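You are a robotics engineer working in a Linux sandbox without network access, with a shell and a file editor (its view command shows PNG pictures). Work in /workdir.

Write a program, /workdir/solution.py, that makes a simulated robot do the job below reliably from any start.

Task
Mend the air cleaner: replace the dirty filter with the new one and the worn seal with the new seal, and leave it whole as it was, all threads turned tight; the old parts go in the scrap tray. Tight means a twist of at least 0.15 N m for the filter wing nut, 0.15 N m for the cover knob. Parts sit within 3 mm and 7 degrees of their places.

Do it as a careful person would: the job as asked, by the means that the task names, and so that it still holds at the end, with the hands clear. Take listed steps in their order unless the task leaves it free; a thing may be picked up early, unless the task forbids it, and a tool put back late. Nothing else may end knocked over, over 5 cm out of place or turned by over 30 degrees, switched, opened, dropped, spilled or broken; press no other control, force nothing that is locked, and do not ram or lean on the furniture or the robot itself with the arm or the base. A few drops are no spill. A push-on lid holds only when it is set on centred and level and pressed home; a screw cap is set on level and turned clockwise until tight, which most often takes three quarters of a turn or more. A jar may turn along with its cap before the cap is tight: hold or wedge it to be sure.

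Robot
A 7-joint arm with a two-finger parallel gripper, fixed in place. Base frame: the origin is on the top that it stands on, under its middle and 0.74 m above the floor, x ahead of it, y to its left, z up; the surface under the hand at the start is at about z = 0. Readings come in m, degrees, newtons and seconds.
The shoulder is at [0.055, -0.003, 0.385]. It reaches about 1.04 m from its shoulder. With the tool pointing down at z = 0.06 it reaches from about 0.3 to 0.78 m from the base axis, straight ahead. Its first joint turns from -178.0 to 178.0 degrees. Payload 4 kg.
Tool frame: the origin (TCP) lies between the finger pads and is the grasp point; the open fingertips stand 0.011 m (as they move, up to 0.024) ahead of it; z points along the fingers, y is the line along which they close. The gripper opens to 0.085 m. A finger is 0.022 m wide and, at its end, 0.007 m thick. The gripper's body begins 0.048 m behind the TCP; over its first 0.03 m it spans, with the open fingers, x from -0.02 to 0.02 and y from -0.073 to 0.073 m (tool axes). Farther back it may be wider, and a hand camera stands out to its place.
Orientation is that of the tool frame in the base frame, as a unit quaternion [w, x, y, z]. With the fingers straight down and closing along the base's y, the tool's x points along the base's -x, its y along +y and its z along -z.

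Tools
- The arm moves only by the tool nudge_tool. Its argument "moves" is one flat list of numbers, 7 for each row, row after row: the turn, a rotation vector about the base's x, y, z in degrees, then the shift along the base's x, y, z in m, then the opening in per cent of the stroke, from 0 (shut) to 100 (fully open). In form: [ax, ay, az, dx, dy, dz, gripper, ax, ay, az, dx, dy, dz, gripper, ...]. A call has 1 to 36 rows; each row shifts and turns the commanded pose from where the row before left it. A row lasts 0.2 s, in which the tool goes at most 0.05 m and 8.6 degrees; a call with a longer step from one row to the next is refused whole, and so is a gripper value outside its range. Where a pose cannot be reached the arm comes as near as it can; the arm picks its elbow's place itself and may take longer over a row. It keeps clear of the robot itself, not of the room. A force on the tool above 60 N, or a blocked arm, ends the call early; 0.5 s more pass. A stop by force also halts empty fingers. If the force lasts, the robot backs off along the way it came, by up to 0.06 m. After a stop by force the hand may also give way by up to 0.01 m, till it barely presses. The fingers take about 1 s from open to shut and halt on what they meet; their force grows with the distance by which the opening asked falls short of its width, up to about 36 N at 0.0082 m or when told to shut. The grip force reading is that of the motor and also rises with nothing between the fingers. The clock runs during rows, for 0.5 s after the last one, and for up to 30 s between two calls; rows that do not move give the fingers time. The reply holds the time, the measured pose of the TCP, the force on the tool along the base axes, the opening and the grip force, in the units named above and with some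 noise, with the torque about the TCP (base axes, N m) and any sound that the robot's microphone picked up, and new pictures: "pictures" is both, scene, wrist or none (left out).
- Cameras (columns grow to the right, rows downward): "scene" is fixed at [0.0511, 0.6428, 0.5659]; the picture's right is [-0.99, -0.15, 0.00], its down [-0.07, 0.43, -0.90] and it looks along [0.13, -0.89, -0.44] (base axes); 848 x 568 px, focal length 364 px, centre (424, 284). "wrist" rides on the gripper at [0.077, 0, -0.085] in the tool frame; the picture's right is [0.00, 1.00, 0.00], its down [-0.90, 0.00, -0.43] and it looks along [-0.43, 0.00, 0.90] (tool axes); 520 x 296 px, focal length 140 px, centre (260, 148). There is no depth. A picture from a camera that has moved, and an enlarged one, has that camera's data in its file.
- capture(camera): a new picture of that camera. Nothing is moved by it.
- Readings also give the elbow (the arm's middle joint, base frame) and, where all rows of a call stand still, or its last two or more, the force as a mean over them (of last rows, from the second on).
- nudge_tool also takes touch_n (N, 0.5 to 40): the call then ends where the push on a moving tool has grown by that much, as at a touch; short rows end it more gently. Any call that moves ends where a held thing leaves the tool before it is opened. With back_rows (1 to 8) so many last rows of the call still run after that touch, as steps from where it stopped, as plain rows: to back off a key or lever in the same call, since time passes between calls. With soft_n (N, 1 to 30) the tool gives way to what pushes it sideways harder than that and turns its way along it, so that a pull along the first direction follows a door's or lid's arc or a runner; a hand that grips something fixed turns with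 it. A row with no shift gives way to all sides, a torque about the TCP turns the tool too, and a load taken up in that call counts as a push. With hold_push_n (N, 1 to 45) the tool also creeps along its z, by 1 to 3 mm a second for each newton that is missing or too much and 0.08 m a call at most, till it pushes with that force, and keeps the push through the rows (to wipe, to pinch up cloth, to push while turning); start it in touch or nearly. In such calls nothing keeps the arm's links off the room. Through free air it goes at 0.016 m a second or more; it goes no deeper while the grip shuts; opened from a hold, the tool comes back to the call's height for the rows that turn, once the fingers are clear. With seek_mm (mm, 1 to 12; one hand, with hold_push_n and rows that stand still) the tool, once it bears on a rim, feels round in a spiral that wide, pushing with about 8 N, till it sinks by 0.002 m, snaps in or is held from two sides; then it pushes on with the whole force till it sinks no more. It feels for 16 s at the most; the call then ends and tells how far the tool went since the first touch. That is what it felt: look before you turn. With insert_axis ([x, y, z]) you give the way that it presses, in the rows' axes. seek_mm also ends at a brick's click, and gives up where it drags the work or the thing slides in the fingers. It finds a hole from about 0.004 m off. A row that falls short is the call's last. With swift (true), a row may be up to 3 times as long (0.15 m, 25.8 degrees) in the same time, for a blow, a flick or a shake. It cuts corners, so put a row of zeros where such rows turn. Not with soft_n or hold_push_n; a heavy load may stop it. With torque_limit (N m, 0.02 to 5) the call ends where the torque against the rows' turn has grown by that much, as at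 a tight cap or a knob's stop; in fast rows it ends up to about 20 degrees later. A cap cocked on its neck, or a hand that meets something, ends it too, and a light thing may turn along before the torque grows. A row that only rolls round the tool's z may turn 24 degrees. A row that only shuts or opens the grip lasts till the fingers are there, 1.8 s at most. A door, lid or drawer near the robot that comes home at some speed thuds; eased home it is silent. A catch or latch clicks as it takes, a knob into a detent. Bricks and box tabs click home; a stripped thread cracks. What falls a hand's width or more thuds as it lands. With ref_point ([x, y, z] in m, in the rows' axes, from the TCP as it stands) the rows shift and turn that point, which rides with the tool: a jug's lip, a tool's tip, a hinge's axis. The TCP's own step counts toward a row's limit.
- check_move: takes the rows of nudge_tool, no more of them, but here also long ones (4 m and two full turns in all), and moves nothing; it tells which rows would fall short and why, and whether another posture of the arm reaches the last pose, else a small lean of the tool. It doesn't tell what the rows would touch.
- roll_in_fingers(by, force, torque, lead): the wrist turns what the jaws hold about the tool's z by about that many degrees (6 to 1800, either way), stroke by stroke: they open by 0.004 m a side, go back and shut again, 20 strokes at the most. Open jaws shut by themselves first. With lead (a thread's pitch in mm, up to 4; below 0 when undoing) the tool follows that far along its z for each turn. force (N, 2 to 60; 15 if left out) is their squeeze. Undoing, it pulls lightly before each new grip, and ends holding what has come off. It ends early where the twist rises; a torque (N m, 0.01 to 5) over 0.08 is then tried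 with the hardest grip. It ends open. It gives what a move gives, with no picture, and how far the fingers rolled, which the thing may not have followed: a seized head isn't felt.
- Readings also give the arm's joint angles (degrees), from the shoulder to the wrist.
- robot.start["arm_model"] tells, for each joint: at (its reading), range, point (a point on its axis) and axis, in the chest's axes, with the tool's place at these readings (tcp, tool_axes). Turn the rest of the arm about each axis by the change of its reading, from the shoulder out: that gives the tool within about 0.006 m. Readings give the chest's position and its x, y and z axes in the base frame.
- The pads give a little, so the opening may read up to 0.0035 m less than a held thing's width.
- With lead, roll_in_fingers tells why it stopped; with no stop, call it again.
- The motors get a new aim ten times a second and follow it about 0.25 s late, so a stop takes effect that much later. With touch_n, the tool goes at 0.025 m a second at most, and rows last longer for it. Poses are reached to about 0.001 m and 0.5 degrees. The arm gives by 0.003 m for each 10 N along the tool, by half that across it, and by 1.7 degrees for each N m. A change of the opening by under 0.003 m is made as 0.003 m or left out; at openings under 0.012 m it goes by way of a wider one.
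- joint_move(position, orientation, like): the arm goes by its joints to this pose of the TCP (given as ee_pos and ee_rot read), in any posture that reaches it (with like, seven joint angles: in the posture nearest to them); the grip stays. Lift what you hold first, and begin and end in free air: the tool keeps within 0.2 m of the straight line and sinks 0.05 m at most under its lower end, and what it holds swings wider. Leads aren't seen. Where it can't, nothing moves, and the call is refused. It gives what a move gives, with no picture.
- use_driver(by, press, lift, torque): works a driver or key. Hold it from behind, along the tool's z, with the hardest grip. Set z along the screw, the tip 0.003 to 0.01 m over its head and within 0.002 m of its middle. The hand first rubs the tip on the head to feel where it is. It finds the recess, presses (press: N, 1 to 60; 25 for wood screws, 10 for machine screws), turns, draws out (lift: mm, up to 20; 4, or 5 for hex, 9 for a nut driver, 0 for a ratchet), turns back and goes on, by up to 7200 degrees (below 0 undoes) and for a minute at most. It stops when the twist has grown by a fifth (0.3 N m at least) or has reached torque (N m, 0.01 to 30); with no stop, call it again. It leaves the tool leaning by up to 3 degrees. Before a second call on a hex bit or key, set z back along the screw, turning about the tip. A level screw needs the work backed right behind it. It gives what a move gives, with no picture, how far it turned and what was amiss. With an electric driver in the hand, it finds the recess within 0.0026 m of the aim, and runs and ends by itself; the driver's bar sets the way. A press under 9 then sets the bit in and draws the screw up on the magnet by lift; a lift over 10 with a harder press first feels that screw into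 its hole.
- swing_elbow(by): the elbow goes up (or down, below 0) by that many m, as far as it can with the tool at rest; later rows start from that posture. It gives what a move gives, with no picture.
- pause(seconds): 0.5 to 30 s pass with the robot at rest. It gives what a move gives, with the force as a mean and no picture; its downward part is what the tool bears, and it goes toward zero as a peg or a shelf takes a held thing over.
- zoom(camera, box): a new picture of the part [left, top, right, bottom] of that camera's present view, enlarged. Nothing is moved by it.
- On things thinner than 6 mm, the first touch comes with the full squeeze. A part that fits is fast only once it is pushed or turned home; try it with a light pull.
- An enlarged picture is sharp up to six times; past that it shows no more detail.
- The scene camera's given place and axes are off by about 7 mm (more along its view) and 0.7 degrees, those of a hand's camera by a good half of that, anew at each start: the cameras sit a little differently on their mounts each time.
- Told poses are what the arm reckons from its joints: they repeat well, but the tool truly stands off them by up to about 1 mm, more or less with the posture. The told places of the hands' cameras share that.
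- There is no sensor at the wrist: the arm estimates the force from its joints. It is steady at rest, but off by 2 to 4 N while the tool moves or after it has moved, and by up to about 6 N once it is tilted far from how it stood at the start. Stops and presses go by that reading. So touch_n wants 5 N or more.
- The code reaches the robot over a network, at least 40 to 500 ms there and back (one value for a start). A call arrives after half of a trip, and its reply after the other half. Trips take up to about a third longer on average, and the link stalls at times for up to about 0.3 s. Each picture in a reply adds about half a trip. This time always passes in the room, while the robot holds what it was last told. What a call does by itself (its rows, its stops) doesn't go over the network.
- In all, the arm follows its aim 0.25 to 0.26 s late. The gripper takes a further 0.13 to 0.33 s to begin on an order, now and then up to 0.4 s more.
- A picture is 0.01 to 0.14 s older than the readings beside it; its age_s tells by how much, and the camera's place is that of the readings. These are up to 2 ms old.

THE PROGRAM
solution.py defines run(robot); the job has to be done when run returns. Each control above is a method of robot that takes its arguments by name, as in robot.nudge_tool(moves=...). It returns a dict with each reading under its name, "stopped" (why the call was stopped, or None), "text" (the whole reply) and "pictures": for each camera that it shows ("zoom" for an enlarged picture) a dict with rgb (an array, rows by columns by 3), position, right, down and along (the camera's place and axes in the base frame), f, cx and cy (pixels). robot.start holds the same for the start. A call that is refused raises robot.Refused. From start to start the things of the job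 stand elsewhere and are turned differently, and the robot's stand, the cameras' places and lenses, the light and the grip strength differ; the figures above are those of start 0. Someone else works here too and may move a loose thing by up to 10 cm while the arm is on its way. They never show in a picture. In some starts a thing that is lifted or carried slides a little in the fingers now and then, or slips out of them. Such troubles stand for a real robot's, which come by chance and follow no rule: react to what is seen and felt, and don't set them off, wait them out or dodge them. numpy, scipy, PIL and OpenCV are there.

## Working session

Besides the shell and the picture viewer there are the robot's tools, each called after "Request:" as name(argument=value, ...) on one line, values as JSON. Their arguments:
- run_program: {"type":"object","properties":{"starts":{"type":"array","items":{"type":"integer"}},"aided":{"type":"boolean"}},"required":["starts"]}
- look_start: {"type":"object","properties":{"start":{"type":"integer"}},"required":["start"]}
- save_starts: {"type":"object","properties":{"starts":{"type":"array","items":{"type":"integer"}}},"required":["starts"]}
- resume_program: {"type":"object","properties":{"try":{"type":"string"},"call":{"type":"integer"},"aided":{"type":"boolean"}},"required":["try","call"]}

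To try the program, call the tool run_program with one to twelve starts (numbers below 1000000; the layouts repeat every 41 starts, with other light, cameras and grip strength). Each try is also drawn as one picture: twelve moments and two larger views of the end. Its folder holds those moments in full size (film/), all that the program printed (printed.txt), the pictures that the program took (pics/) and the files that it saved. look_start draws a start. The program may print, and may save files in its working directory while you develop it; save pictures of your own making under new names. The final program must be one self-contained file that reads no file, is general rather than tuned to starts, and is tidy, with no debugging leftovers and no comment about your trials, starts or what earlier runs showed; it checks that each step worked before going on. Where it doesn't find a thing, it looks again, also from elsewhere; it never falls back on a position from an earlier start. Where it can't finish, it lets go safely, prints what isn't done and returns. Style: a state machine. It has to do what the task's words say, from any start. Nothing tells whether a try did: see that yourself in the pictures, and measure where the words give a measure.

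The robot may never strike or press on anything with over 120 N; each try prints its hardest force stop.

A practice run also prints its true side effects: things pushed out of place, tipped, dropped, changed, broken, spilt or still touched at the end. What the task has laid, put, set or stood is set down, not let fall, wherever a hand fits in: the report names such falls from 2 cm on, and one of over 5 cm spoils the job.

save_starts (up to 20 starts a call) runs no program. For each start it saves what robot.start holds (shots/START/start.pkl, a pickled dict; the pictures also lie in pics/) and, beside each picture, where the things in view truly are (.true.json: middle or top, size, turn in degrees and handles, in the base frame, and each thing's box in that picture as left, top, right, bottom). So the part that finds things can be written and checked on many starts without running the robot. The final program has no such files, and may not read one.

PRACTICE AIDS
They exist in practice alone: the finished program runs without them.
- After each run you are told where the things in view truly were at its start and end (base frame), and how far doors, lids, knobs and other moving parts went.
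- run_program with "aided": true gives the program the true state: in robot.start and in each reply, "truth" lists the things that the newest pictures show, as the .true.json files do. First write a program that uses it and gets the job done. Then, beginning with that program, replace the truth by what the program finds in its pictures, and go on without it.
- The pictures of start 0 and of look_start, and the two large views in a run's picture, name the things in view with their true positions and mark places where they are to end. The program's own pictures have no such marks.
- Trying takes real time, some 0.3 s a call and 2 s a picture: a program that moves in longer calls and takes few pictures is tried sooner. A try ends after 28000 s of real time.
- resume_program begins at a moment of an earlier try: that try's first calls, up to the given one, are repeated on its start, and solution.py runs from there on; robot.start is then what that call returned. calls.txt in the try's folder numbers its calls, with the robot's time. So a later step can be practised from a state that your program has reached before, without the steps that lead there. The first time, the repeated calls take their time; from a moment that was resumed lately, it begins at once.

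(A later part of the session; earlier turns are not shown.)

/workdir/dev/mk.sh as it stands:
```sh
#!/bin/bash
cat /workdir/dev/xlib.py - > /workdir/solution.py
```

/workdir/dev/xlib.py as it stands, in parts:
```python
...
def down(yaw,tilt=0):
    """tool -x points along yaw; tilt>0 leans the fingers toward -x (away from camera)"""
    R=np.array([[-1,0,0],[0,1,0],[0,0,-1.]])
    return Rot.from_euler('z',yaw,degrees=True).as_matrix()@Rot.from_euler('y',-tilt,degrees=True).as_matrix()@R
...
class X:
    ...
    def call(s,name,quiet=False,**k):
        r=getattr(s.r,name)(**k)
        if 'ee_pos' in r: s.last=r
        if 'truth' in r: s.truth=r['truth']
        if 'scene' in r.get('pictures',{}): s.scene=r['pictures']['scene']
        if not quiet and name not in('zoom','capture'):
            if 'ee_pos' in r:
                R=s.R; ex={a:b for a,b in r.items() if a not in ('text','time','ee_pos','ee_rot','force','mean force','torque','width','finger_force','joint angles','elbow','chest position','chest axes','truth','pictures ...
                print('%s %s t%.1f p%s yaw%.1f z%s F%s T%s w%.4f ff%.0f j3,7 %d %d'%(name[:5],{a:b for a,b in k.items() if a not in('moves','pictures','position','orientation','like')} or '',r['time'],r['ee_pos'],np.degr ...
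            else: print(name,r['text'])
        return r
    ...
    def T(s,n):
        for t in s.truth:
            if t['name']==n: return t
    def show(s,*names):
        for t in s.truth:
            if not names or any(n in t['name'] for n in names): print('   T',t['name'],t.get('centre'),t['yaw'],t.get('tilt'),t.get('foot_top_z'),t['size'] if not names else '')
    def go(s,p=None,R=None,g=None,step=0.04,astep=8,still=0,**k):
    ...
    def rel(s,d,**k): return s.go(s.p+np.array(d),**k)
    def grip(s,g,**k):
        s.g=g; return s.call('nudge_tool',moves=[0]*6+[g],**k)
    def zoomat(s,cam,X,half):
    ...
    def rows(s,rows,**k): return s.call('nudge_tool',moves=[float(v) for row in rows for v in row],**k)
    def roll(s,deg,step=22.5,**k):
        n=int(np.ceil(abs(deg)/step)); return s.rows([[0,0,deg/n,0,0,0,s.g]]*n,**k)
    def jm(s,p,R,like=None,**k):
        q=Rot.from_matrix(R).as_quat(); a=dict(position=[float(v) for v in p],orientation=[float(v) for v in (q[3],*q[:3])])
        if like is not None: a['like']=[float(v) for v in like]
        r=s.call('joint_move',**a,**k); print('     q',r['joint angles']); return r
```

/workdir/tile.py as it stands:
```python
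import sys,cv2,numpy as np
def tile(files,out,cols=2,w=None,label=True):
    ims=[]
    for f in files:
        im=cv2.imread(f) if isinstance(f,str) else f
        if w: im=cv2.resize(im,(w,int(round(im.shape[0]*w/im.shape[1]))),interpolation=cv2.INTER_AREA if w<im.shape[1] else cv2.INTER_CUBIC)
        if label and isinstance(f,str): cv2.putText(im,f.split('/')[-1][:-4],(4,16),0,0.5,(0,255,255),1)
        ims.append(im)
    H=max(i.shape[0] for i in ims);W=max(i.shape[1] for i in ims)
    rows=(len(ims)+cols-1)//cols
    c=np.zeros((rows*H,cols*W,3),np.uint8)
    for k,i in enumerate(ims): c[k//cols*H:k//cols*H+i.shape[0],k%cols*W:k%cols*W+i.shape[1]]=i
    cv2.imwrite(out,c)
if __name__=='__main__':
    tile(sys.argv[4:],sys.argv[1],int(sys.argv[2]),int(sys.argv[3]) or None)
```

```bash
cd /workdir; d=$(ls -d runs/* | tail -1); echo $d; head -22 $d/printed.txt; ls $d/pics
```

```text
runs/010_start2
joint  t6.8 p[0.5022, -0.2247, 0.2501] yaw153.2 z[-0.002 -0.001] F[1.3, -0.4, 1.7] T-0.1 w0.0853 ff0 j3,7 0 0 
     q [-26.8, 33.9, 0.4, 89.7, -0.2, 56.5, 0.5]
nudge  t9.8 p[0.5018, -0.2246, 0.25] yaw-7.0 z[0.002 0.002] F[-0.2, 0.3, 3.5] T-0.02 w0.0853 ff0 j3,7 77 -115 
[12.6, 54.5, 77.8, 91.7, -54.3, 79.1, -115.3]
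nudge  t15.0 p[0.5022, -0.2255, 0.2495] yaw-46.9 z[-0.001  0.003] F[-0.6, 1.6, 2.0] T-0.16 w0.0853 ff0 j3,7 -74 116 
[-63.4, 56.9, -74.2, 88.1, 55.3, 77.9, 116.9]
nudge  t20.1 p[0.5029, -0.2249, 0.2502] yaw-7.2 z[-0.    -0.004] F[3.1, -0.9, 3.2] T-0.07 w0.0853 ff0 j3,7 71 -119 
[11.1, 50.4, 71.0, 91.4, -49.0, 74.3, -119.6]
nudge  t25.3 p[0.5018, -0.2252, 0.25] yaw-47.0 z[0.005 0.002] F[0.3, 1.0, 1.8] T-0.02 w0.0853 ff0 j3,7 -74 116 
[-63.7, 56.9, -74.6, 88.6, 55.7, 77.7, 116.5]
nudge  t30.4 p[0.502, -0.2245, 0.2501] yaw-7.2 z[-0.    -0.002] F[1.3, 1.1, 1.7] T-0.18 w0.0853 ff0 j3,7 71 -119 
[11.1, 50.4, 71.0, 91.6, -49.0, 74.3, -119.5]
nudge  t31.8 p[0.5025, -0.2256, 0.2507] yaw63.3 z[ 0.001 -0.006] F[0.6, 1.8, 1.8] T-0.23 w0.0853 ff0 j3,7 15 -81 
nudge  t35.1 p[0.502, -0.2252, 0.2499] yaw-117.1 z[0. 0.] F[0.3, 1.8, 2.2] T0.01 w0.0853 ff0 j3,7 -70 48 
[-62.6, 54.5, -70.6, 88.4, 52.6, 75.3, 48.4]
nudge  t38.0 p[0.5023, -0.2245, 0.2507] yaw62.9 z[0.006 0.001] F[0.7, -0.3, 1.8] T-0.12 w0.0853 ff0 j3,7 64 -52 
[8.9, 47.0, 64.8, 91.5, -44.7, 70.7, -52.6]
nudge  t40.9 p[0.5023, -0.2258, 0.2496] yaw-117.0 z[ 0.004 -0.002] F[-1.4, 1.2, 2.7] T-0.06 w0.0853 ff0 j3,7 -70 48 
[-62.8, 54.5, -70.8, 88.6, 52.8, 75.1, 48.3]
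nudge  t43.8 p[0.5023, -0.2247, 0.2496] yaw63.1 z[-0.001 -0.003] F[0.1, -1.5, 2.8] T-0.16 w0.0853 ff0 j3,7 64 -52 
[9.1, 47.0, 64.7, 91.5, -44.4, 70.5, -52.7]
nudge  t44.7 p[0.5021, -0.2251, 0.25] yaw85.5 z[-0.003  0.   ] F[-0.5, 0.1, 3.0] T-0.17 w0.0853 ff0 j3,7 47 -40 
000_scene.json
000_scene.png
000_wrist.json
000_wrist.png
032_zoom.json
032_zoom.png
034_zoom.json
034_zoom.png
```

```bash
cd /workdir; cat > dev/prof.py <<'E'
import cv2,json,numpy as np
def load(f):
    p=json.load(open(f+'.json')); p={k:np.array(v) if isinstance(v,list) else v for k,v in p.items()}; p['im']=cv2.imread(f+'.png'); return p
def proj(p,X):
    d=np.array(X)-p['position']; z=d@p['along']
    return np.stack([p['cx']+p['f']*(d@p['right'])/z,p['cy']+p['f']*(d@p['down'])/z],-1)
out=[]
for f,P,R,ax in (('032',[0.6602,-0.2996,0.3001],[[0.51427565, -0.36174, 0.7776], [0.63391, -0.45036, -0.62875], [0.577646, 0.81628, -0.0023]],0),('034',[0.66,-0.3003,0.2999],[[-0.364379, -0.516247, 0.775059], [-0.448414, -0.632173, -0.631888], [0.81618, -0.577794, -0.001142]],1)):
    p=load(f'runs/010_start2/pics/{f}_zoom'); R=np.array(R)
    s=3.2
    zz,aa=np.meshgrid((np.arange(800)/s-210)/1000,(110-np.arange(640)/s)/1000)
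    X=np.array(P)+zz[...,None]*R[:,2]+aa[...,None]*R[:,ax]
    u=proj(p,X).astype(np.float32)
    im=cv2.remap(p['im'],u[...,0],u[...,1],cv2.INTER_LINEAR)
    im=(255*(im/255.)**0.6).astype(np.uint8)
    for z in range(-200,41,20):
        c=int((z+210)*s); cv2.line(im,(c,0),(c,640),(0,255,0),1); cv2.putText(im,str(z),(c+2,12),0,0.4,(0,0,255),1)
    for a in range(-80,101,20):
        r=int((110-a)*s); cv2.line(im,(0,r),(800,r),(0,255,0),1); cv2.putText(im,str(a),(2,r-2),0,0.4,(0,0,255),1)
    out.append(im)
cv2.imwrite('view/a.jpg',np.hstack(out))
E
python3 dev/prof.py
```

```text
(no output)
```

View /workdir/view/a.jpg

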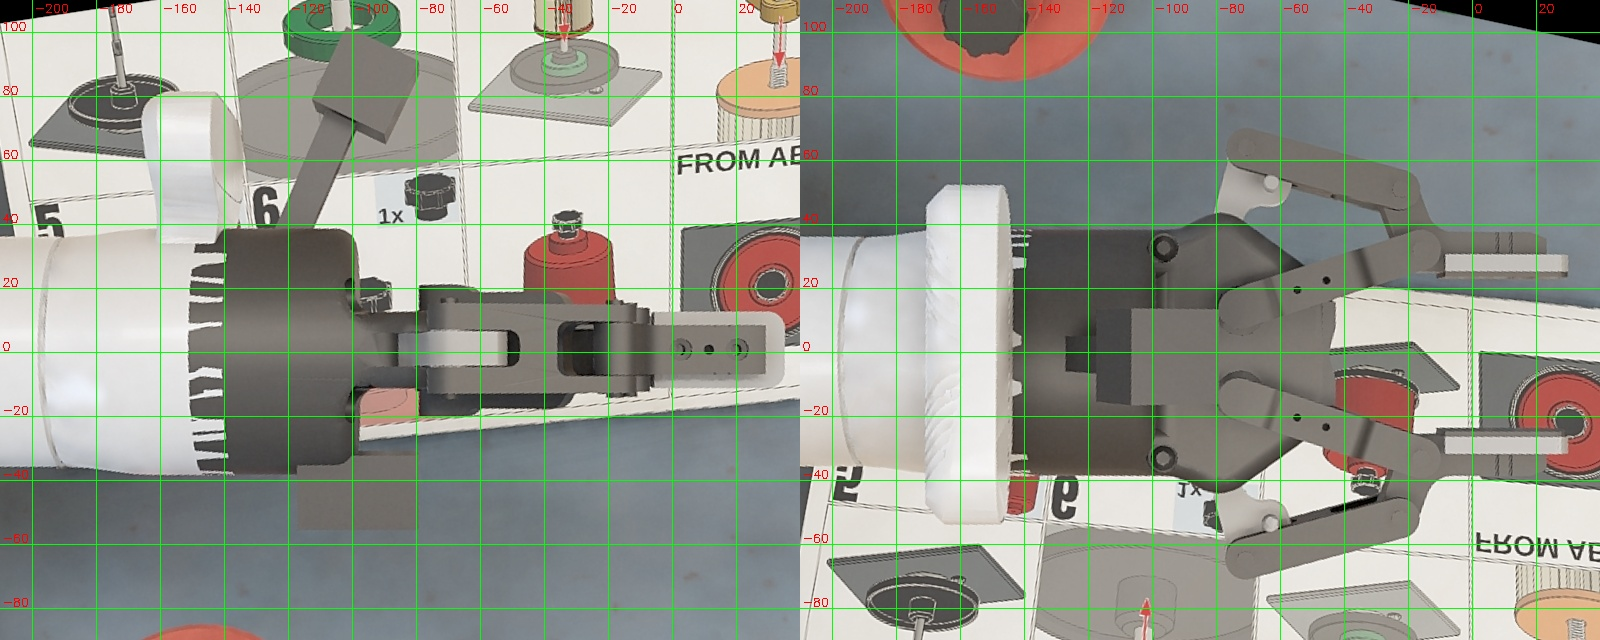

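```bash
cd /workdir; dev/mk.sh <<'E'
def run(robot):
    x=X(robot); x.g=70
    c=np.array([0.502,-0.225,0])
    x.jm(c+[0,0,0.20],down(113),like=[-27,35,0,90,0,55,-40])
    x.go(c+[0,0,0.114],down(113),step=0.01,still=2,g=60)
    x.go(c+[0,0,0.114],down(113),step=0.01,still=2,g=40)
    x.grip(0,pictures='wrist'); x.zoomat('wrist',c+[0,0,0.1],0.03); x.show('wing')
    for i in range(3):
        r=x.call('roll_in_fingers',by=-540,lead=-1.25,force=30)
        x.zoomat('wrist',c+[0,0,0.1],0.03); x.call('capture',camera='wrist'); x.show('wing','base')
E
```

```text
(no output)
```

Request:
resume_program(try="007_start2", call=37, aided=true)

```text
start 2: the program ran to its end; ended at 428 s after 14 calls; force stops 0; side effects: ac cover on the floor; picture: runs/011_start2/film.png
truly, at the start (base frame, m): air cleaner base middle [0.502, -0.225, 0.069], turned -67.0 degrees; new seal middle [0.677, -0.317, 0.005], turned -108.0 degrees; new filter middle [0.561, -0.43, 0.024], turned -93.0 degrees; air cleaner cover middle [0.502, -0.225, 0.079], turned -67.0 degrees; cover knob middle [0.502, -0.225, 0.139], turned -67.0 degrees; scrap tray top [0.361, -0.05, 0.004], turned -45.0 degrees
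truly, at the end (base frame, m): air cleaner base middle [0.502, -0.225, 0.069], turned -68.0 degrees; new seal middle [0.677, -0.317, 0.005], turned -108.0 degrees; new filter middle [0.561, -0.43, 0.024], turned -93.0 degrees; filter wing nut middle [0.502, -0.225, 0.097], turned 90.0 degrees; cover knob middle [0.441, -0.359, 0.012], turned 95.0 degrees; dirty filter middle [0.502, -0.225, 0.064], turned -68.0 degrees; scrap tray top [0.361, -0.05, 0.004], turned -45.0 degrees; scrap tray middle [0.361, -0.05, 0.015], turned -45.0 degrees; air cleaner leaflet middle [0.773, -0.054, 0.133], turned -33.0 degrees
joint  t267.0 p[0.5021, -0.2251, 0.1997] yaw113.1 z[0.004 0.002] F[0.4, 2.5, 2.1] T-0.06 w0.0598 ff0 j3,7 1 -38 
     q [-26.4, 38.0, 1.3, 93.3, -1.3, 48.7, -38.6]
nudge  t269.9 p[0.5016, -0.225, 0.1143] yaw113.2 z[0.003 0.001] F[-0.96, 0.02, 1.44] T0.04 w0.0515 ff0 j3,7 1 -38 
nudge  t271.3 p[0.503, -0.2249, 0.1145] yaw112.6 z[-0.007  0.   ] F[-0.75, 0.11, 3.11] T0.01 w0.0346 ff0 j3,7 2 -38 
nudge  t272.6 p[0.5021, -0.2253, 0.1145] yaw112.6 z[-0.01  -0.001] F[-1.75, -0.05, 4.7] T-0.01 w0.0187 ff25 j3,7 2 -38 
   T filter wing nut [0.502, -0.225, 0.096] -67.0 0 [0.088, 0.105] 
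roll_ {'by': -540, 'lead': -1.25, 'force': 30} t325.2 p[0.5017, -0.2256, 0.1172] yaw-126.9 z[-0.011 -0.01 ] F[1.07, -0.19, 1.08] T-0.08 w0.0288 ff0 j3,7 -20 58 {'fingers rolled': -540.0, 'strokes': 5}
   T air cleaner base [0.502, -0.225, 0.069] -67.0 0 [0.0, 0.137] 
   T filter wing nut [0.502, -0.225, 0.097] 77.0 0 [0.088, 0.105] 
roll_ {'by': -540, 'lead': -1.25, 'force': 30} t374.6 p[0.5018, -0.2246, 0.122] yaw-85.9 z[-0.001 -0.01 ] F[2.63, 0.36, 2.16] T-0.13 w0.0058 ff24 j3,7 -28 93 {'stopped': 'the grip shut on nothing', 'fingers rolled': -401.0, 'strokes': 4}
   T air cleaner base [0.502, -0.225, 0.069] -68.0 0 [0.0, 0.137] 
   T filter wing nut [0.502, -0.225, 0.097] 97.0 0 [0.088, 0.105] 
roll_ {'by': -540, 'lead': -1.25, 'force': 30} t427.3 p[0.502, -0.2269, 0.1235] yaw-85.5 z[-0.001 -0.016] F[0.62, -1.06, 2.67] T-0.07 w0.0130 ff0 j3,7 -26 95 {'fingers rolled': -540.0, 'strokes': 4}
   T air cleaner base [0.502, -0.225, 0.069] -68.0 0 [0.0, 0.137] 
   T filter wing nut [0.502, -0.225, 0.097] 90.0 0 [0.088, 0.105]
```

```bash
cd /workdir; d=$(ls -d runs/* | tail -1); echo $d; python3 tile.py view/a.jpg 4 400 $d/pics/*zoom.png
```

```text
runs/011_start2
```

View /workdir/view/a.jpg

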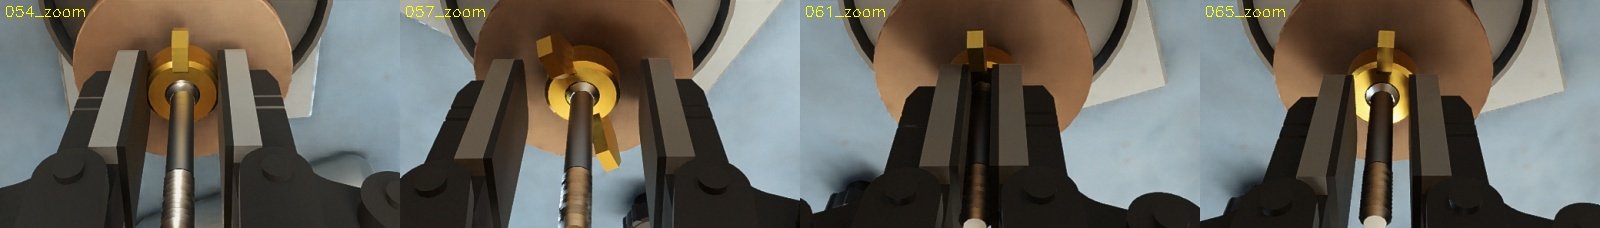

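```bash
cd /workdir; dev/mk.sh <<'E'
def run(robot):
    x=X(robot); x.g=70
    c=np.array([0.502,-0.225,0])
    x.jm(c+[0,0,0.20],down(153),like=[-27,35,0,90,0,55,0])
    x.go(c+[0,0,0.16],down(113),quiet=True)
    x.go(c+[0,0,0.1135],down(113),step=0.01,still=2,g=58)
    z=0.1135; y0=113
    for i in range(22):
        x.grip(0,quiet=True)
        a=243-y0
        x.rel([0,0,0.0008],quiet=True)
        x.roll(a,step=15,quiet=True)
        r=x.rows([[0]*6+[0]]*3,pictures='wrist'); x.show('wing')
        z+=a/360*0.00125
        if i>=8:
            p0=x.p
            r=x.rel([0,0,0.006],step=0.001,touch_n=5)
            if not r['stopped']: break
            x.go(p0,quiet=True)
        x.grip(58,quiet=True)
        x.roll(-180,quiet=True); y0=63
        x.go(c+[0,0,z],down(63),quiet=True)
    x.show('base')
    x.zoomat('wrist',x.p+[0,0,-0.02],0.03)
    x.go(c+[0,0,0.19],step=0.005,touch_n=8)
    x.go(c+[0,0,0.2],down(153),pictures='wrist'); x.show('wing')
    x.zoomat('wrist',x.p+[0,0,-0.02],0.03)
    x.zoomat('scene',x.p+[0,0,-0.06],0.06)
E
```

```text
(no output)
```

Request:
resume_program(try="007_start2", call=37, aided=true)

```text
start 2: the program ran to its end; ended at 456 s after 114 calls; force stops 0; side effects: ac cover on the floor; ac wing is still touched; picture: runs/012_start2/film.png
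truly, at the start (base frame, m): air cleaner base middle [0.502, -0.225, 0.069], turned -67.0 degrees; new seal middle [0.677, -0.317, 0.005], turned -108.0 degrees; new filter middle [0.561, -0.43, 0.024], turned -93.0 degrees; air cleaner cover middle [0.502, -0.225, 0.079], turned -67.0 degrees; cover knob middle [0.502, -0.225, 0.139], turned -67.0 degrees; scrap tray top [0.361, -0.05, 0.004], turned -45.0 degrees
truly, at the end (base frame, m): air cleaner base middle [0.501, -0.225, 0.069], turned -67.0 degrees; new seal middle [0.677, -0.317, 0.005], turned -108.0 degrees; new filter middle [0.561, -0.43, 0.024], turned -93.0 degrees; filter wing nut middle [0.501, -0.225, 0.183], turned 130.0 degrees; cover knob middle [0.441, -0.359, 0.012], turned 95.0 degrees; dirty filter middle [0.501, -0.225, 0.064], turned -67.0 degrees; scrap tray top [0.361, -0.05, 0.004], turned -45.0 degrees; scrap tray middle [0.361, -0.05, 0.015], turned -45.0 degrees; air cleaner leaflet middle [0.773, -0.054, 0.133], turned -33.0 degrees
j3,7 -16 74 
   T filter wing nut [0.502, -0.225, 0.103] 40.0 0 [0.094, 0.111] 
nudge {'touch_n': 5} t405.9 p[0.501, -0.2251, 0.1203] yaw-116.8 z[-0.002 -0.001] F[-2.0, 0.6, 0.9] T-0.25 w0.0173 ff25 j3,7 -16 74 {'stopped': "stopped in row 4: the force on the tool changed by as much as was asked; the commanded pose now lies on the row's line, as far along as the tool got", 'stopped in row 4': "the force on the tool changed by as much as was asked; the commanded pose now lies on the row's line, as far along as the tool got"}
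nudge  t419.3 p[0.5012, -0.2244, 0.1206] yaw-116.5 z[0.005 0.003] F[-1.8, 4.1, 3.88] T-0.09 w0.0173 ff25 j3,7 -15 76 
   T filter wing nut [0.501, -0.225, 0.103] -139.0 0 [0.095, 0.112] 
nudge {'touch_n': 5} t420.8 p[0.5012, -0.2244, 0.1206] yaw-116.2 z[0.004 0.005] F[-1.3, 1.5, 3.3] T-0.06 w0.0173 ff25 j3,7 -15 76 {'stopped': "stopped in row 4: the force on the tool changed by as much as was asked; the commanded pose now lies on the row's line, as far along as the tool got", 'stopped in row 4': "the force on the tool changed by as much as was asked; the commanded pose now lies on the row's line, as far along as the tool got"}
nudge  t433.5 p[0.5014, -0.2248, 0.1213] yaw-117.2 z[ 0.004 -0.002] F[-2.69, 2.13, 2.83] T-0.08 w0.0173 ff25 j3,7 -13 76 
   T filter wing nut [0.501, -0.225, 0.104] 40.0 0 [0.095, 0.112] 
nudge {'touch_n': 5} t435.2 p[0.5014, -0.225, 0.1251] yaw-117.2 z[ 0.004 -0.002] F[1.8, -0.1, 1.2] T-0.06 w0.0173 ff25 j3,7 -13 76 {'stopped': "stopped in row 5: the force on the tool changed by as much as was asked; the commanded pose now lies on the row's line, as far along as the tool got", 'stopped in row 5': "the force on the tool changed by as much as was asked; the commanded pose now lies on the row's line, as far along as the tool got"}
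nudge  t447.7 p[0.5017, -0.225, 0.1224] yaw-116.5 z[0. 0.] F[-2.75, 0.38, 2.91] T-0.19 w0.0173 ff25 j3,7 -14 76 
   T filter wing nut [0.501, -0.225, 0.104] -139.0 1 [0.096, 0.113] 
nudge {'touch_n': 5} t449.5 p[0.5026, -0.2257, 0.1282] yaw-117.0 z[ 0.001 -0.002] F[-0.8, 0.0, 2.4] T-0.15 w0.0173 ff25 j3,7 -14 76 
   T air cleaner base [0.501, -0.225, 0.069] -67.0 0 [0.0, 0.137] 
nudge {'touch_n': 8} t452.8 p[0.5021, -0.2238, 0.1909] yaw-117.0 z[ 0.003 -0.001] F[-0.4, -1.3, 2.3] T-0.11 w0.0173 ff25 j3,7 -16 77 
nudge  t455.8 p[0.5018, -0.2252, 0.2009] yaw153.2 z[ 0.005 -0.003] F[0.9, 0.4, 3.3] T-0.15 w0.0173 ff25 j3,7 7 5 
   T filter wing nut [0.501, -0.225, 0.183] 130.0 1 [0.174, 0.192]
```

```bash
cd /workdir; d=$(ls -d runs/* | tail -1); echo $d; head -24 $d/printed.txt; tail -3 $d/calls.txt; python3 tile.py view/a.jpg 3 520 $d/pics/*zoom.png
```

```text
runs/012_start2
joint  t264.9 p[0.5018, -0.2251, 0.2] yaw152.9 z[-0.001  0.002] F[-0.5, -0.7, 1.2] T-0.05 w0.0598 ff0 j3,7 4 3 
     q [-24.2, 38.0, 4.7, 93.2, -4.0, 49.0, 3.5]
nudge  t268.4 p[0.5014, -0.225, 0.1125] yaw113.4 z[ 0.004 -0.005] F[-0.14, -0.95, 0.73] T-0.13 w0.0497 ff0 j3,7 13 -26 
nudge  t275.2 p[0.5014, -0.2261, 0.1141] yaw-116.4 z[-0.001 -0.003] F[-1.16, -0.53, 0.86] T-0.11 w0.0176 ff25 j3,7 -20 70 
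   T filter wing nut [0.502, -0.225, 0.096] 39.0 0 [0.088, 0.105] 
nudge  t287.6 p[0.5015, -0.2265, 0.1151] yaw-116.4 z[-0.004 -0.   ] F[-2.6, -1.88, 3.85] T-0.2 w0.0176 ff25 j3,7 -19 71 
   T filter wing nut [0.502, -0.225, 0.097] -140.0 0 [0.089, 0.106] 
nudge  t299.2 p[0.5017, -0.2252, 0.1152] yaw-117.2 z[ 0.007 -0.003] F[1.31, 0.13, 3.19] T-0.11 w0.0173 ff25 j3,7 -18 71 
   T filter wing nut [0.502, -0.225, 0.098] 40.0 0 [0.089, 0.106] 
nudge  t310.8 p[0.5018, -0.2252, 0.116] yaw-116.7 z[ 0.001 -0.009] F[3.1, 0.35, 2.5] T-0.15 w0.0176 ff25 j3,7 -16 73 
   T filter wing nut [0.502, -0.225, 0.098] -140.0 0 [0.09, 0.107] 
nudge  t323.2 p[0.5014, -0.2258, 0.1173] yaw-116.6 z[ 0.01  -0.001] F[-1.89, -2.56, 2.79] T-0.18 w0.0173 ff25 j3,7 -17 73 
   T filter wing nut [0.502, -0.225, 0.099] 40.0 0 [0.09, 0.107] 
nudge  t335.8 p[0.5016, -0.2255, 0.117] yaw-117.1 z[ 0.005 -0.001] F[-0.49, 1.52, 1.71] T-0.19 w0.0173 ff24 j3,7 -15 75 
   T filter wing nut [0.502, -0.225, 0.1] -140.0 0 [0.091, 0.108] 
nudge  t347.5 p[0.5018, -0.2257, 0.1173] yaw-116.2 z[ 0.005 -0.004] F[1.5, -3.8, 2.22] T-0.09 w0.0173 ff25 j3,7 -15 75 
   T filter wing nut [0.502, -0.225, 0.1] 41.0 0 [0.092, 0.109] 
nudge  t360.1 p[0.5016, -0.2257, 0.1184] yaw-116.7 z[ 0.    -0.004] F[-1.04, -2.33, 0.6] T-0.05 w0.0173 ff25 j3,7 -14 76 
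   T filter wing nut [0.502, -0.225, 0.101] -140.0 0 [0.092, 0.109] 
nudge  t373.4 p[0.5015, -0.2252, 0.1195] yaw-116.9 z[ 0.004 -0.002] F[0.91, -0.33, -0.13] T0.02 w0.0173 ff25 j3,7 -14 76 
   T filter wing nut [0.502, -0.225, 0.101] 41.0 0 [0.093, 0.11] 
nudge {'touch_n': 5} t374.7 p[0.5015, -0.2252, 0.1195] yaw-116.9 z[ 0.004 -0.002] F[0.3, -0.2, 0.2] T0.02 w0.0173 ff24 j3,7 -14 76 {'stopped': "stopped in row 4: the force on the tool changed by as much as was asked; the commanded pose now lies on the row's line, as far along as the tool got", 'stopped in row 4': "the force on the tool changed by as much as was asked; the commanded pose now lies on the row's line, as far along as the tool got"}
nudge  t388.9 p[0.5015, -0.2256, 0.1198] yaw-116.5 z[-0.003 -0.007] F[-1.82, -1.14, 2.03] T-0.21 w0.0173 ff25 j3,7 -15 74 
   T filter wing nut [0.502, -0.225, 0.102] -139.0 0 [0.094, 0.111] 
149 455.8 s nudge_tool
150 455.9 s zoom
151 456.0 s zoom
```

View /workdir/view/a.jpg

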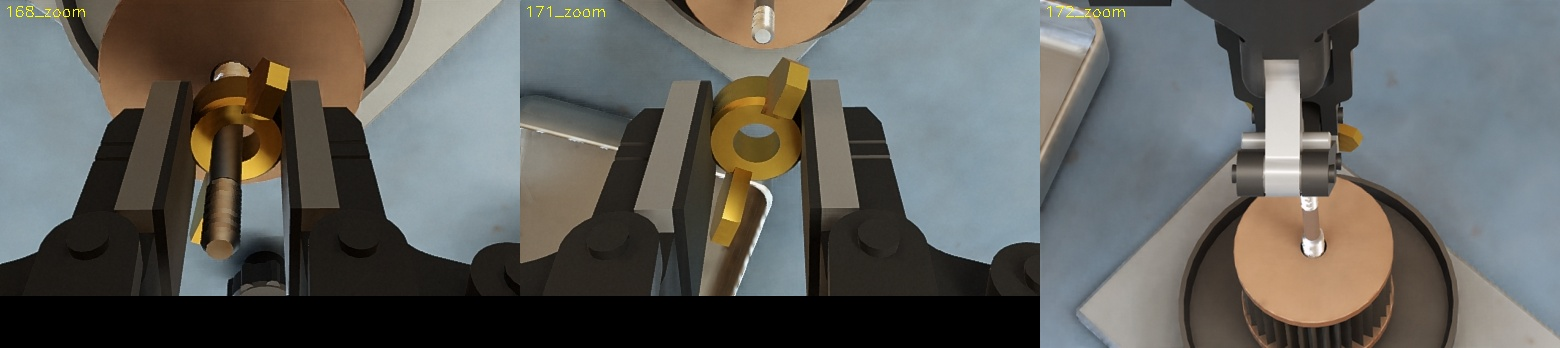

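```bash
cd /workdir; sed -i "s/and not a.startswith('joints allow') and b is not None}/and not a.startswith(('joints allow','stopped in')) and b is not None}; ex={a:(b[:60] if isinstance(b,str) else b) for a,b in ex.items()}/" dev/xlib.py; dev/mk.sh <<'E'
def run(robot):
    x=X(robot); x.g=0
    c=np.array([0.501,-0.225,0]); Y=153
    def u(yaw): return -np.array([np.cos(np.radians(yaw)),np.sin(np.radians(yaw)),0])
    def to(p,R,**k):
        x.go(p,R,quiet=True,**k); return x.go(p,R,step=0.01,still=1)
    def setdown(z):
        p=x.p; p[2]=z+0.006; x.go(p,step=0.03,quiet=True,still=1); x.rel([0,0,-0.012],step=0.002,touch_n=5)
    to([0.37,-0.27,0.2],down(Y)); setdown(0.026); x.grip(58); x.rel([0,0,0.07],pictures='wrist'); x.show('wing'); x.zoomat('wrist',[0.37,-0.27,0.01],0.03)
    x.rel([0,0,0.1],quiet=True)
    print('--filter')
    to(c+[0,0,0.19],down(Y),g=100); x.zoomat('wrist',c+[0,0,0.1],0.04)
    x.go(c+[0,0,0.096],step=0.015,still=1); x.grip(0); x.zoomat('wrist',c+[0,0,0.09],0.04)
    x.go(c+[0,0,0.21],step=0.005,touch_n=10,pictures='wrist'); x.show('dirty','base')
    to([0.333,-0.022,0.21],down(-135+270)); setdown(0.06); x.grip(100); x.rel([0,0,0.14],pictures='wrist'); x.show('dirty')
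    print('--worn')
    R=down(Y,-30); o=-0.003*u(Y)
    to(c+o+[0,0,0.2],R,g=72); x.zoomat('wrist',c+[0,0,0.05],0.06); x.zoomat('scene',c+[0,0,0.05],0.06)
    x.go(c+o+[0,0,0.065],step=0.01,touch_n=8); x.go(c+o+[0,0,0.057],step=0.002,touch_n=6,pictures='wrist'); x.show('worn')
    x.grip(0); x.zoomat('wrist',c+[0,0,0.04],0.04); x.zoomat('scene',c+[0,0,0.08],0.1)
    x.rel([0,0,0.02],step=0.003,touch_n=20,pictures='wrist'); x.show('worn','base')
    x.rel([0,0,0.11],step=0.01,touch_n=10,pictures='wrist'); x.show('worn','base')
    to([0.39,-0.08,0.19],R); setdown(0.031); x.grip(72); x.rel([0,0,0.15],pictures='wrist'); x.show('worn')
    print('--new seal')
    s=np.array([0.677,-0.317,0])
    to(s+o+[0,0,0.18],R,g=80); x.go(s+o+[0,0,0.027],step=0.02,still=1); x.grip(0,pictures='wrist'); x.show('new seal')
    x.rel([0,0,0.16],pictures='wrist'); t=x.T('new seal'); d=np.array(t['centre'])-x.p; print(d)
    to(c+[0,0,0.16]-d,R); x.zoomat('wrist',c+[0,0,0.15],0.04)
    x.go(c+[0,0,0.07]-d,step=0.01,touch_n=6); x.go(c+[0,0,0.03]-d,step=0.003,touch_n=6,pictures='wrist'); x.show('new seal','base')
    x.grip(72); x.rel([0,0,0.15],step=0.02,pictures='wrist'); x.show('new seal','base')
    print('--new filter')
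    f=np.array([0.561,-0.43,0]); R=down(140)
    to(f+[0,0,0.2],R,g=100); x.go(f+[0,0,0.056],step=0.02,still=1); x.grip(0); x.zoomat('wrist',f+[0,0,0.048],0.04)
    x.rel([0,0,0.15],pictures='wrist'); t=x.T('new filter'); d=np.array(t['centre'])-x.p; print(d)
    to(c+[0,0,0.175]-d,R)
    x.go(c+[0,0,0.058]-d,step=0.004,touch_n=6,pictures='wrist'); x.show('new filter','base')
    x.grip(100); x.rel([0,0,0.1],step=0.02,pictures='wrist'); x.show('new filter','base')
    print('--nut')
    x.go([0.37,-0.27,0.2],down(Y),g=58,pictures='wrist',quiet=True); t=x.T('filter wing nut'); n=np.array(t['centre']); n[2]=0
    yw=(t['yaw']-Y+90)%180-90+Y
    to(n+[0,0,0.06],down(yw)); x.go(n+[0,0,0.0255],step=0.01,still=1); x.grip(0); x.zoomat('wrist',n+[0,0,0.01],0.03)
    x.rel([0,0,0.15],quiet=True); x.go(c+[0,0,0.175],down(243),pictures='wrist');t=x.T('filter wing nut'); d=np.array(t['centre'])-x.p; print(d)
    to(c+[0,0,0.155]-d,down(243)); x.zoomat('wrist',c+[0,0,0.14],0.03)
    x.go(c+[0,0,0.095]-d,step=0.003,touch_n=6,pictures='wrist'); x.show('wing','base'); x.zoomat('wrist',c+[0,0,0.1],0.03)
E
```

```text
(no output)
```

Request:
resume_program(try="012_start2", call=149, aided=true)

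```text
start 2: the program ran to its end; ended at 580 s after 75 calls; force stops 0; side effects: ac cover on the floor; ac wing is still touched; ac seal old was dropped, not set down; picture: runs/013_start2/film.png
truly, at the start (base frame, m): air cleaner base middle [0.502, -0.225, 0.069], turned -67.0 degrees; new seal middle [0.677, -0.317, 0.005], turned -108.0 degrees; new filter middle [0.561, -0.43, 0.024], turned -93.0 degrees; air cleaner cover middle [0.502, -0.225, 0.079], turned -67.0 degrees; cover knob middle [0.502, -0.225, 0.139], turned -67.0 degrees; scrap tray top [0.361, -0.05, 0.004], turned -45.0 degrees
truly, at the end (base frame, m): air cleaner base middle [0.501, -0.225, 0.069], turned -67.0 degrees; new seal middle [0.501, -0.225, 0.047], turned -106.0 degrees; new filter middle [0.502, -0.225, 0.076], turned -93.0 degrees; filter wing nut middle [0.472, -0.235, 0.136], turned -153.0 degrees; cover knob middle [0.441, -0.359, 0.012], turned 95.0 degrees; dirty filter middle [0.333, -0.022, 0.028], turned -86.0 degrees; worn seal middle [0.444, -0.152, 0.011], turned 134.0 degrees; scrap tray top [0.361, -0.05, 0.004], turned -45.0 degrees; scrap tray middle [0.361, -0.05, 0.015], turned -45.0 degrees; air cleaner leaflet middle [0.773, -0.054, 0.133], turned -33.0 degrees
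[-0.003 -0.001] F[1.1, -0.3, 4.5] T-0.22 w0.0853 ff0 j3,7 -93 152 
nudge  t546.5 p[0.5613, -0.4304, 0.0552] yaw140.1 z[-0.005 -0.002] F[1.8, -0.7, 2.8] T-0.29 w0.0853 ff0 j3,7 -88 150 
nudge  t548.7 p[0.5609, -0.43, 0.0554] yaw139.6 z[-0.003 -0.001] F[1.82, -0.62, 2.7] T-0.29 w0.0572 ff24 j3,7 -88 149 
nudge  t550.3 p[0.5612, -0.4298, 0.2053] yaw139.6 z[-0.003 -0.001] F[-1.3, 2.2, 1.9] T-0.08 w0.0572 ff25 j3,7 -92 152 
[-0.0012  0.0008 -0.0313]
nudge  t553.1 p[0.5028, -0.2262, 0.2071] yaw140.0 z[-0.004 -0.001] F[-0.1, -1.8, 1.5] T-0.19 w0.0572 ff25 j3,7 -97 111 
nudge {'touch_n': 6} t559.1 p[0.5028, -0.2262, 0.1075] yaw140.0 z[-0.002  0.007] F[0.1, 1.0, 1.8] T0.07 w0.0572 ff25 j3,7 -90 110 {'stopped': 'stopped in row 27: the force on the tool changed by as much '}
   T air cleaner base [0.501, -0.225, 0.069] -67.0 0 [0.0, 0.137] 
   T new filter [0.502, -0.225, 0.076] -93.0 1 [0.052, 0.1] 
nudge  t560.5 p[0.5028, -0.2262, 0.1075] yaw140.0 z[-0.002  0.007] F[0.16, 0.89, 1.61] T0.08 w0.0853 ff0 j3,7 -90 110 
nudge  t562.4 p[0.5034, -0.2264, 0.2082] yaw140.0 z[0.    0.006] F[0.9, 0.6, 3.1] T-0.13 w0.0853 ff0 j3,7 -96 112 
   T air cleaner base [0.501, -0.225, 0.069] -67.0 0 [0.0, 0.137] 
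   T new filter [0.502, -0.225, 0.076] -93.0 0 [0.052, 0.1] 
--nut
nudge  t566.4 p[0.3702, -0.2702, 0.0604] yaw129.9 z[-0.004 -0.   ] F[-0.8, 0.1, 2.3] T-0.1 w0.0493 ff0 j3,7 -87 101 
nudge  t567.9 p[0.3701, -0.2702, 0.025] yaw129.9 z[-0.005  0.003] F[0.5, 1.2, 2.9] T0.01 w0.0493 ff0 j3,7 -84 101 
nudge  t569.5 p[0.3702, -0.2702, 0.025] yaw129.9 z[-0.004 -0.   ] F[0.54, 1.24, 2.92] T0.01 w0.0187 ff24 j3,7 -84 101 
nudge  t575.5 p[0.4598, -0.2396, 0.1748] yaw-152.9 z[ 0.002 -0.008] F[0.7, 0.5, 1.2] T-0.03 w0.0187 ff24 j3,7 -112 175 {'out of reach, approached as far as the arm can': 'row 11 (row 11: joint 7 at its end (1 is at the shoulder); s'}
[ 0.0002 -0.0004 -0.0168]
nudge  t577.1 p[0.4597, -0.2396, 0.1747] yaw-152.9 z[ 0.002 -0.008] F[0.7, 0.4, 1.2] T-0.03 w0.0187 ff25 j3,7 -112 175 {'out of reach, approached as far as the arm can': 'row 1 (row 1: joint 7 at its end (1 is at the shoulder); sho'}
nudge {'touch_n': 6} t579.8 p[0.4719, -0.2351, 0.1527] yaw-153.3 z[-0.004 -0.001] F[1.2, 1.2, 1.9] T-0.23 w0.0187 ff25 j3,7 -105 175 {'out of reach, approached as far as the arm can': 'row 10 (row 10: joint 7 at its end (1 is at the shoulder); s'}
   T air cleaner base [0.501, -0.225, 0.069] -67.0 0 [0.0, 0.137] 
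   T filter wing nut [0.472, -0.235, 0.136] -153.0 0 [0.128, 0.145]
```

```bash
cd /workdir; d=$(ls -d runs/* | tail -1); echo $d; head -62 $d/printed.txt | cut -c1-200; tail -3 $d/calls.txt; python3 tile.py view/a.jpg 4 440 $d/pics/*zoom.png
```

```text
runs/013_start2
nudge  t458.1 p[0.3705, -0.2703, 0.2001] yaw152.7 z[-0.004 -0.001] F[0.5, 1.0, 0.2] T-0.08 w0.0173 ff25 j3,7 7 18 
nudge {'touch_n': 5} t461.7 p[0.3703, -0.2703, 0.0266] yaw152.7 z[-0.004 -0.001] F[-0.4, -0.4, 3.9] T0.01 w0.0173 ff25 j3,7 3 21 {'stopped': 'stopped in row 5: the force on the tool changed by as much
nudge  t463.0 p[0.3703, -0.2703, 0.0265] yaw152.7 z[-0.004 -0.001] F[-0.52, -0.29, 3.74] T0.01 w0.0497 ff0 j3,7 3 21 
nudge  t464.2 p[0.3705, -0.2695, 0.0969] yaw152.7 z[-0.002 -0.001] F[1.3, 0.9, 1.8] T-0.13 w0.0497 ff0 j3,7 4 20 
   T filter wing nut [0.37, -0.27, 0.009] 130.0 0 [0.0, 0.017] 
--filter
nudge  t468.0 p[0.5014, -0.2251, 0.1909] yaw153.2 z[ 0.001 -0.006] F[-0.2, 1.0, 0.5] T-0.24 w0.0853 ff0 j3,7 7 5 
nudge  t470.2 p[0.5008, -0.2251, 0.0955] yaw153.2 z[ 0.001 -0.006] F[0.0, -0.5, 3.1] T-0.07 w0.0853 ff0 j3,7 5 6 
nudge  t472.1 p[0.5004, -0.2255, 0.096] yaw152.9 z[ 0.001 -0.006] F[-0.55, -0.99, 3.14] T-0.05 w0.0569 ff25 j3,7 5 6 
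nudge {'touch_n': 10} t477.4 p[0.5003, -0.2254, 0.2107] yaw152.9 z[ 0.003 -0.005] F[-0.2, 2.2, 4.0] T-0.1 w0.0569 ff24 j3,7 7 4 
   T air cleaner base [0.501, -0.225, 0.069] -67.0 0 [0.0, 0.137] 
   T dirty filter [0.501, -0.226, 0.178] -68.0 0 [0.155, 0.202] 
nudge  t480.4 p[0.3334, -0.0219, 0.2104] yaw134.7 z[0.004 0.   ] F[-0.5, 1.9, 0.6] T-0.06 w0.0569 ff24 j3,7 12 -33 
nudge {'touch_n': 5} t483.7 p[0.3329, -0.0221, 0.0603] yaw134.7 z[ 0.004 -0.002] F[-0.9, 2.6, 2.0] T-0.11 w0.0569 ff24 j3,7 -1 -26 {'stopped': 'stopped in row 5: the force on the tool changed by as mu
nudge  t485.1 p[0.3339, -0.0222, 0.0602] yaw134.7 z[ 0.004 -0.002] F[-0.54, 2.48, 2.19] T-0.09 w0.0853 ff0 j3,7 -1 -26 
nudge  t486.6 p[0.3337, -0.0221, 0.2002] yaw134.7 z[ 0.006 -0.   ] F[-0.6, -0.5, 3.3] T-0.22 w0.0853 ff0 j3,7 13 -31 
   T dirty filter [0.333, -0.022, 0.028] -86.0 0 [0.004, 0.052] 
--worn
nudge  t489.6 p[0.4985, -0.2232, 0.201] yaw152.9 z[ 0.442 -0.229] F[-0.5, 1.6, 2.4] T-0.06 w0.0612 ff0 j3,7 1 -2 
nudge {'touch_n': 8} t495.9 p[0.4975, -0.223, 0.0648] yaw152.9 z[ 0.445 -0.223] F[-0.9, 1.2, 2.4] T-0.07 w0.0612 ff0 j3,7 1 -2 
nudge {'touch_n': 6} t497.3 p[0.499, -0.2233, 0.0568] yaw152.9 z[ 0.445 -0.223] F[-0.8, -1.2, 2.8] T0.08 w0.0612 ff0 j3,7 1 -2 
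   T worn seal [0.501, -0.225, 0.035] -67.0 0 [0.03, 0.04] 
nudge  t499.2 p[0.4988, -0.2236, 0.057] yaw152.9 z[ 0.445 -0.223] F[-1.35, -0.74, 3.46] T0.15 w0.0454 ff24 j3,7 1 -2 
nudge {'touch_n': 20} t501.4 p[0.4989, -0.2238, 0.079] yaw152.9 z[ 0.445 -0.223] F[0.1, -0.9, 2.3] T0.09 w0.0454 ff24 j3,7 1 -2 
   T air cleaner base [0.501, -0.225, 0.069] -67.0 0 [0.0, 0.137] 
   T worn seal [0.501, -0.225, 0.057] -67.0 0 [0.052, 0.062] 
nudge {'touch_n': 10} t506.4 p[0.4992, -0.2241, 0.1881] yaw152.9 z[ 0.445 -0.223] F[-1.1, -0.3, 0.7] T-0.18 w0.0454 ff25 j3,7 0 -3 
   T air cleaner base [0.501, -0.225, 0.069] -67.0 0 [0.0, 0.137] 
   T worn seal [0.501, -0.226, 0.166] -68.0 0 [0.161, 0.171] 
nudge  t509.5 p[0.4211, -0.1217, 0.1893] yaw152.8 z[ 0.44  -0.228] F[-0.8, -1.3, 2.6] T0.0 w0.0454 ff25 j3,7 -14 22 {'out of reach, approached as far as the arm can': 'row 1 (row 1: joint 4 at its end
nudge {'touch_n': 5} t514.6 p[0.4239, -0.1228, 0.1268] yaw153.1 z[ 0.44  -0.225] F[-2.1, 2.3, 3.8] T-0.15 w0.0454 ff25 j3,7 -85 66 
nudge  t516.0 p[0.4238, -0.1226, 0.1267] yaw153.1 z[ 0.44  -0.225] F[-2.13, 2.42, 3.86] T-0.15 w0.0612 ff0 j3,7 -85 66 
nudge  t517.4 p[0.4239, -0.1224, 0.2776] yaw153.1 z[ 0.44  -0.225] F[-1.4, -0.5, 2.7] T0.05 w0.0612 ff0 j3,7 -110 79 
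   T worn seal [0.444, -0.152, 0.011] 134.0 164 [-0.002, 0.023] 
--new seal
nudge  t520.8 p[0.6745, -0.3157, 0.1799] yaw153.0 z[ 0.454 -0.226] F[0.6, -0.3, 2.1] T0.04 w0.0684 ff0 j3,7 -93 126 
nudge  t523.1 p[0.6748, -0.3161, 0.0262] yaw153.0 z[ 0.452 -0.226] F[-0.8, -0.2, 2.8] T0.14 w0.0680 ff0 j3,7 -84 122 
nudge  t525.0 p[0.6745, -0.3162, 0.0273] yaw152.9 z[ 0.45  -0.226] F[-0.71, -1.34, 4.03] T0.24 w0.0371 ff21 j3,7 -84 122 
   T new seal [0.677, -0.317, 0.005] -107.0 0 [0.0, 0.01] 
nudge  t527.2 p[0.6743, -0.3164, 0.1857] yaw152.8 z[ 0.453 -0.229] F[1.0, 0.0, 3.0] T-0.16 w0.0371 ff21 j3,7 -93 126 
[ 0.0027 -0.0016 -0.0227]
nudge  t530.5 p[0.499, -0.2238, 0.1831] yaw153.4 z[ 0.45 -0.22] F[-0.1, 1.2, 1.2] T-0.14 w0.0371 ff21 j3,7 -95 100 
nudge {'touch_n': 6} t534.8 p[0.4979, -0.2234, 0.0926] yaw153.3 z[ 0.448 -0.22 ] F[-2.8, 0.0, 4.3] T0.01 w0.0454 ff25 j3,7 -85 97 
nudge {'touch_n': 6} t537.7 p[0.4983, -0.2239, 0.0685] yaw153.2 z[ 0.453 -0.223] F[-0.7, -0.5, 2.9] T0.04 w0.0454 ff25 j3,7 -81 97 {'stopped': 'stopped in row 12: the force on the tool changed by as m
   T air cleaner base [0.501, -0.225, 0.069] -67.0 0 [0.0, 0.137] 
   T new seal [0.501, -0.225, 0.047] -106.0 0 [0.042, 0.052] 
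nudge  t538.9 p[0.4974, -0.2234, 0.0685] yaw153.2 z[ 0.453 -0.223] F[-0.77, -0.51, 2.93] T0.02 w0.0612 ff0 j3,7 -81 97 
nudge  t541.1 p[0.4977, -0.2234, 0.2195] yaw153.4 z[ 0.453 -0.223] F[-0.7, 0.1, 0.1] T-0.02 w0.0612 ff0 j3,7 -99 101 
   T air cleaner base [0.501, -0.225, 0.069] -67.0 0 [0.0, 0.137] 
   T new seal [0.501, -0.225, 0.047] -106.0 0 [0.042, 0.052] 
--new filter
nudge  t544.2 p[0.5611, -0.43, 0.2006] yaw140.1 z[-0.003 -0.001] F[1.1, -0.3, 4.5] T-0.22 w0.0853 ff0 j3,7 -93 152 
nudge  t546.5 p[0.5613, -0.4304, 0.0552] yaw140.1 z[-0.005 -0.002] F[1.8, -0.7, 2.8] T-0.29 w0.0853 ff0 j3,7 -88 150 
nudge  t548.7 p[0.5609, -0.43, 0.0554] yaw139.6 z[-0.003 -0.001] F[1.82, -0.62, 2.7] T-0.29 w0.0572 ff24 j3,7 -88 149 
nudge  t550.3 p[0.5612, -0.4298, 0.2053] yaw139.6 z[-0.003 -0.001] F[-1.3, 2.2, 1.9] T-0.08 w0.0572 ff25 j3,7 -92 152 
[-0.0012  0.0008 -0.0313]
nudge  t553.1 p[0.5028, -0.2262, 0.2071] yaw140.0 z[-0.004 -0.001] F[-0.1, -1.8, 1.5] T-0.19 w0.0572 ff25 j3,7 -97 111 
nudge {'touch_n': 6} t559.1 p[0.5028, -0.2262, 0.1075] yaw140.0 z[-0.002  0.007] F[0.1, 1.0, 1.8] T0.07 w0.0572 ff25 j3,7 -90 110 {'stopped': 'stopped in row 27: the force on the tool changed by as mu
   T air cleaner base [0.501, -0.225, 0.069] -67.0 0 [0.0, 0.137] 
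   T new filter [0.502, -0.225, 0.076] -93.0 1 [0.052, 0.1] 
nudge  t560.5 p[0.5028, -0.2262, 0.1075] yaw140.0 z[-0.002  0.007] F[0.16, 0.89, 1.61] T0.08 w0.0853 ff0 j3,7 -90 110 
nudge  t562.4 p[0.5034, -0.2264, 0.2082] yaw140.0 z[0.    0.006] F[0.9, 0.6, 3.1] T-0.13 w0.0853 ff0 j3,7 -96 112 
222 577.2 s zoom
223 579.8 s nudge_tool
224 579.9 s zoom
```

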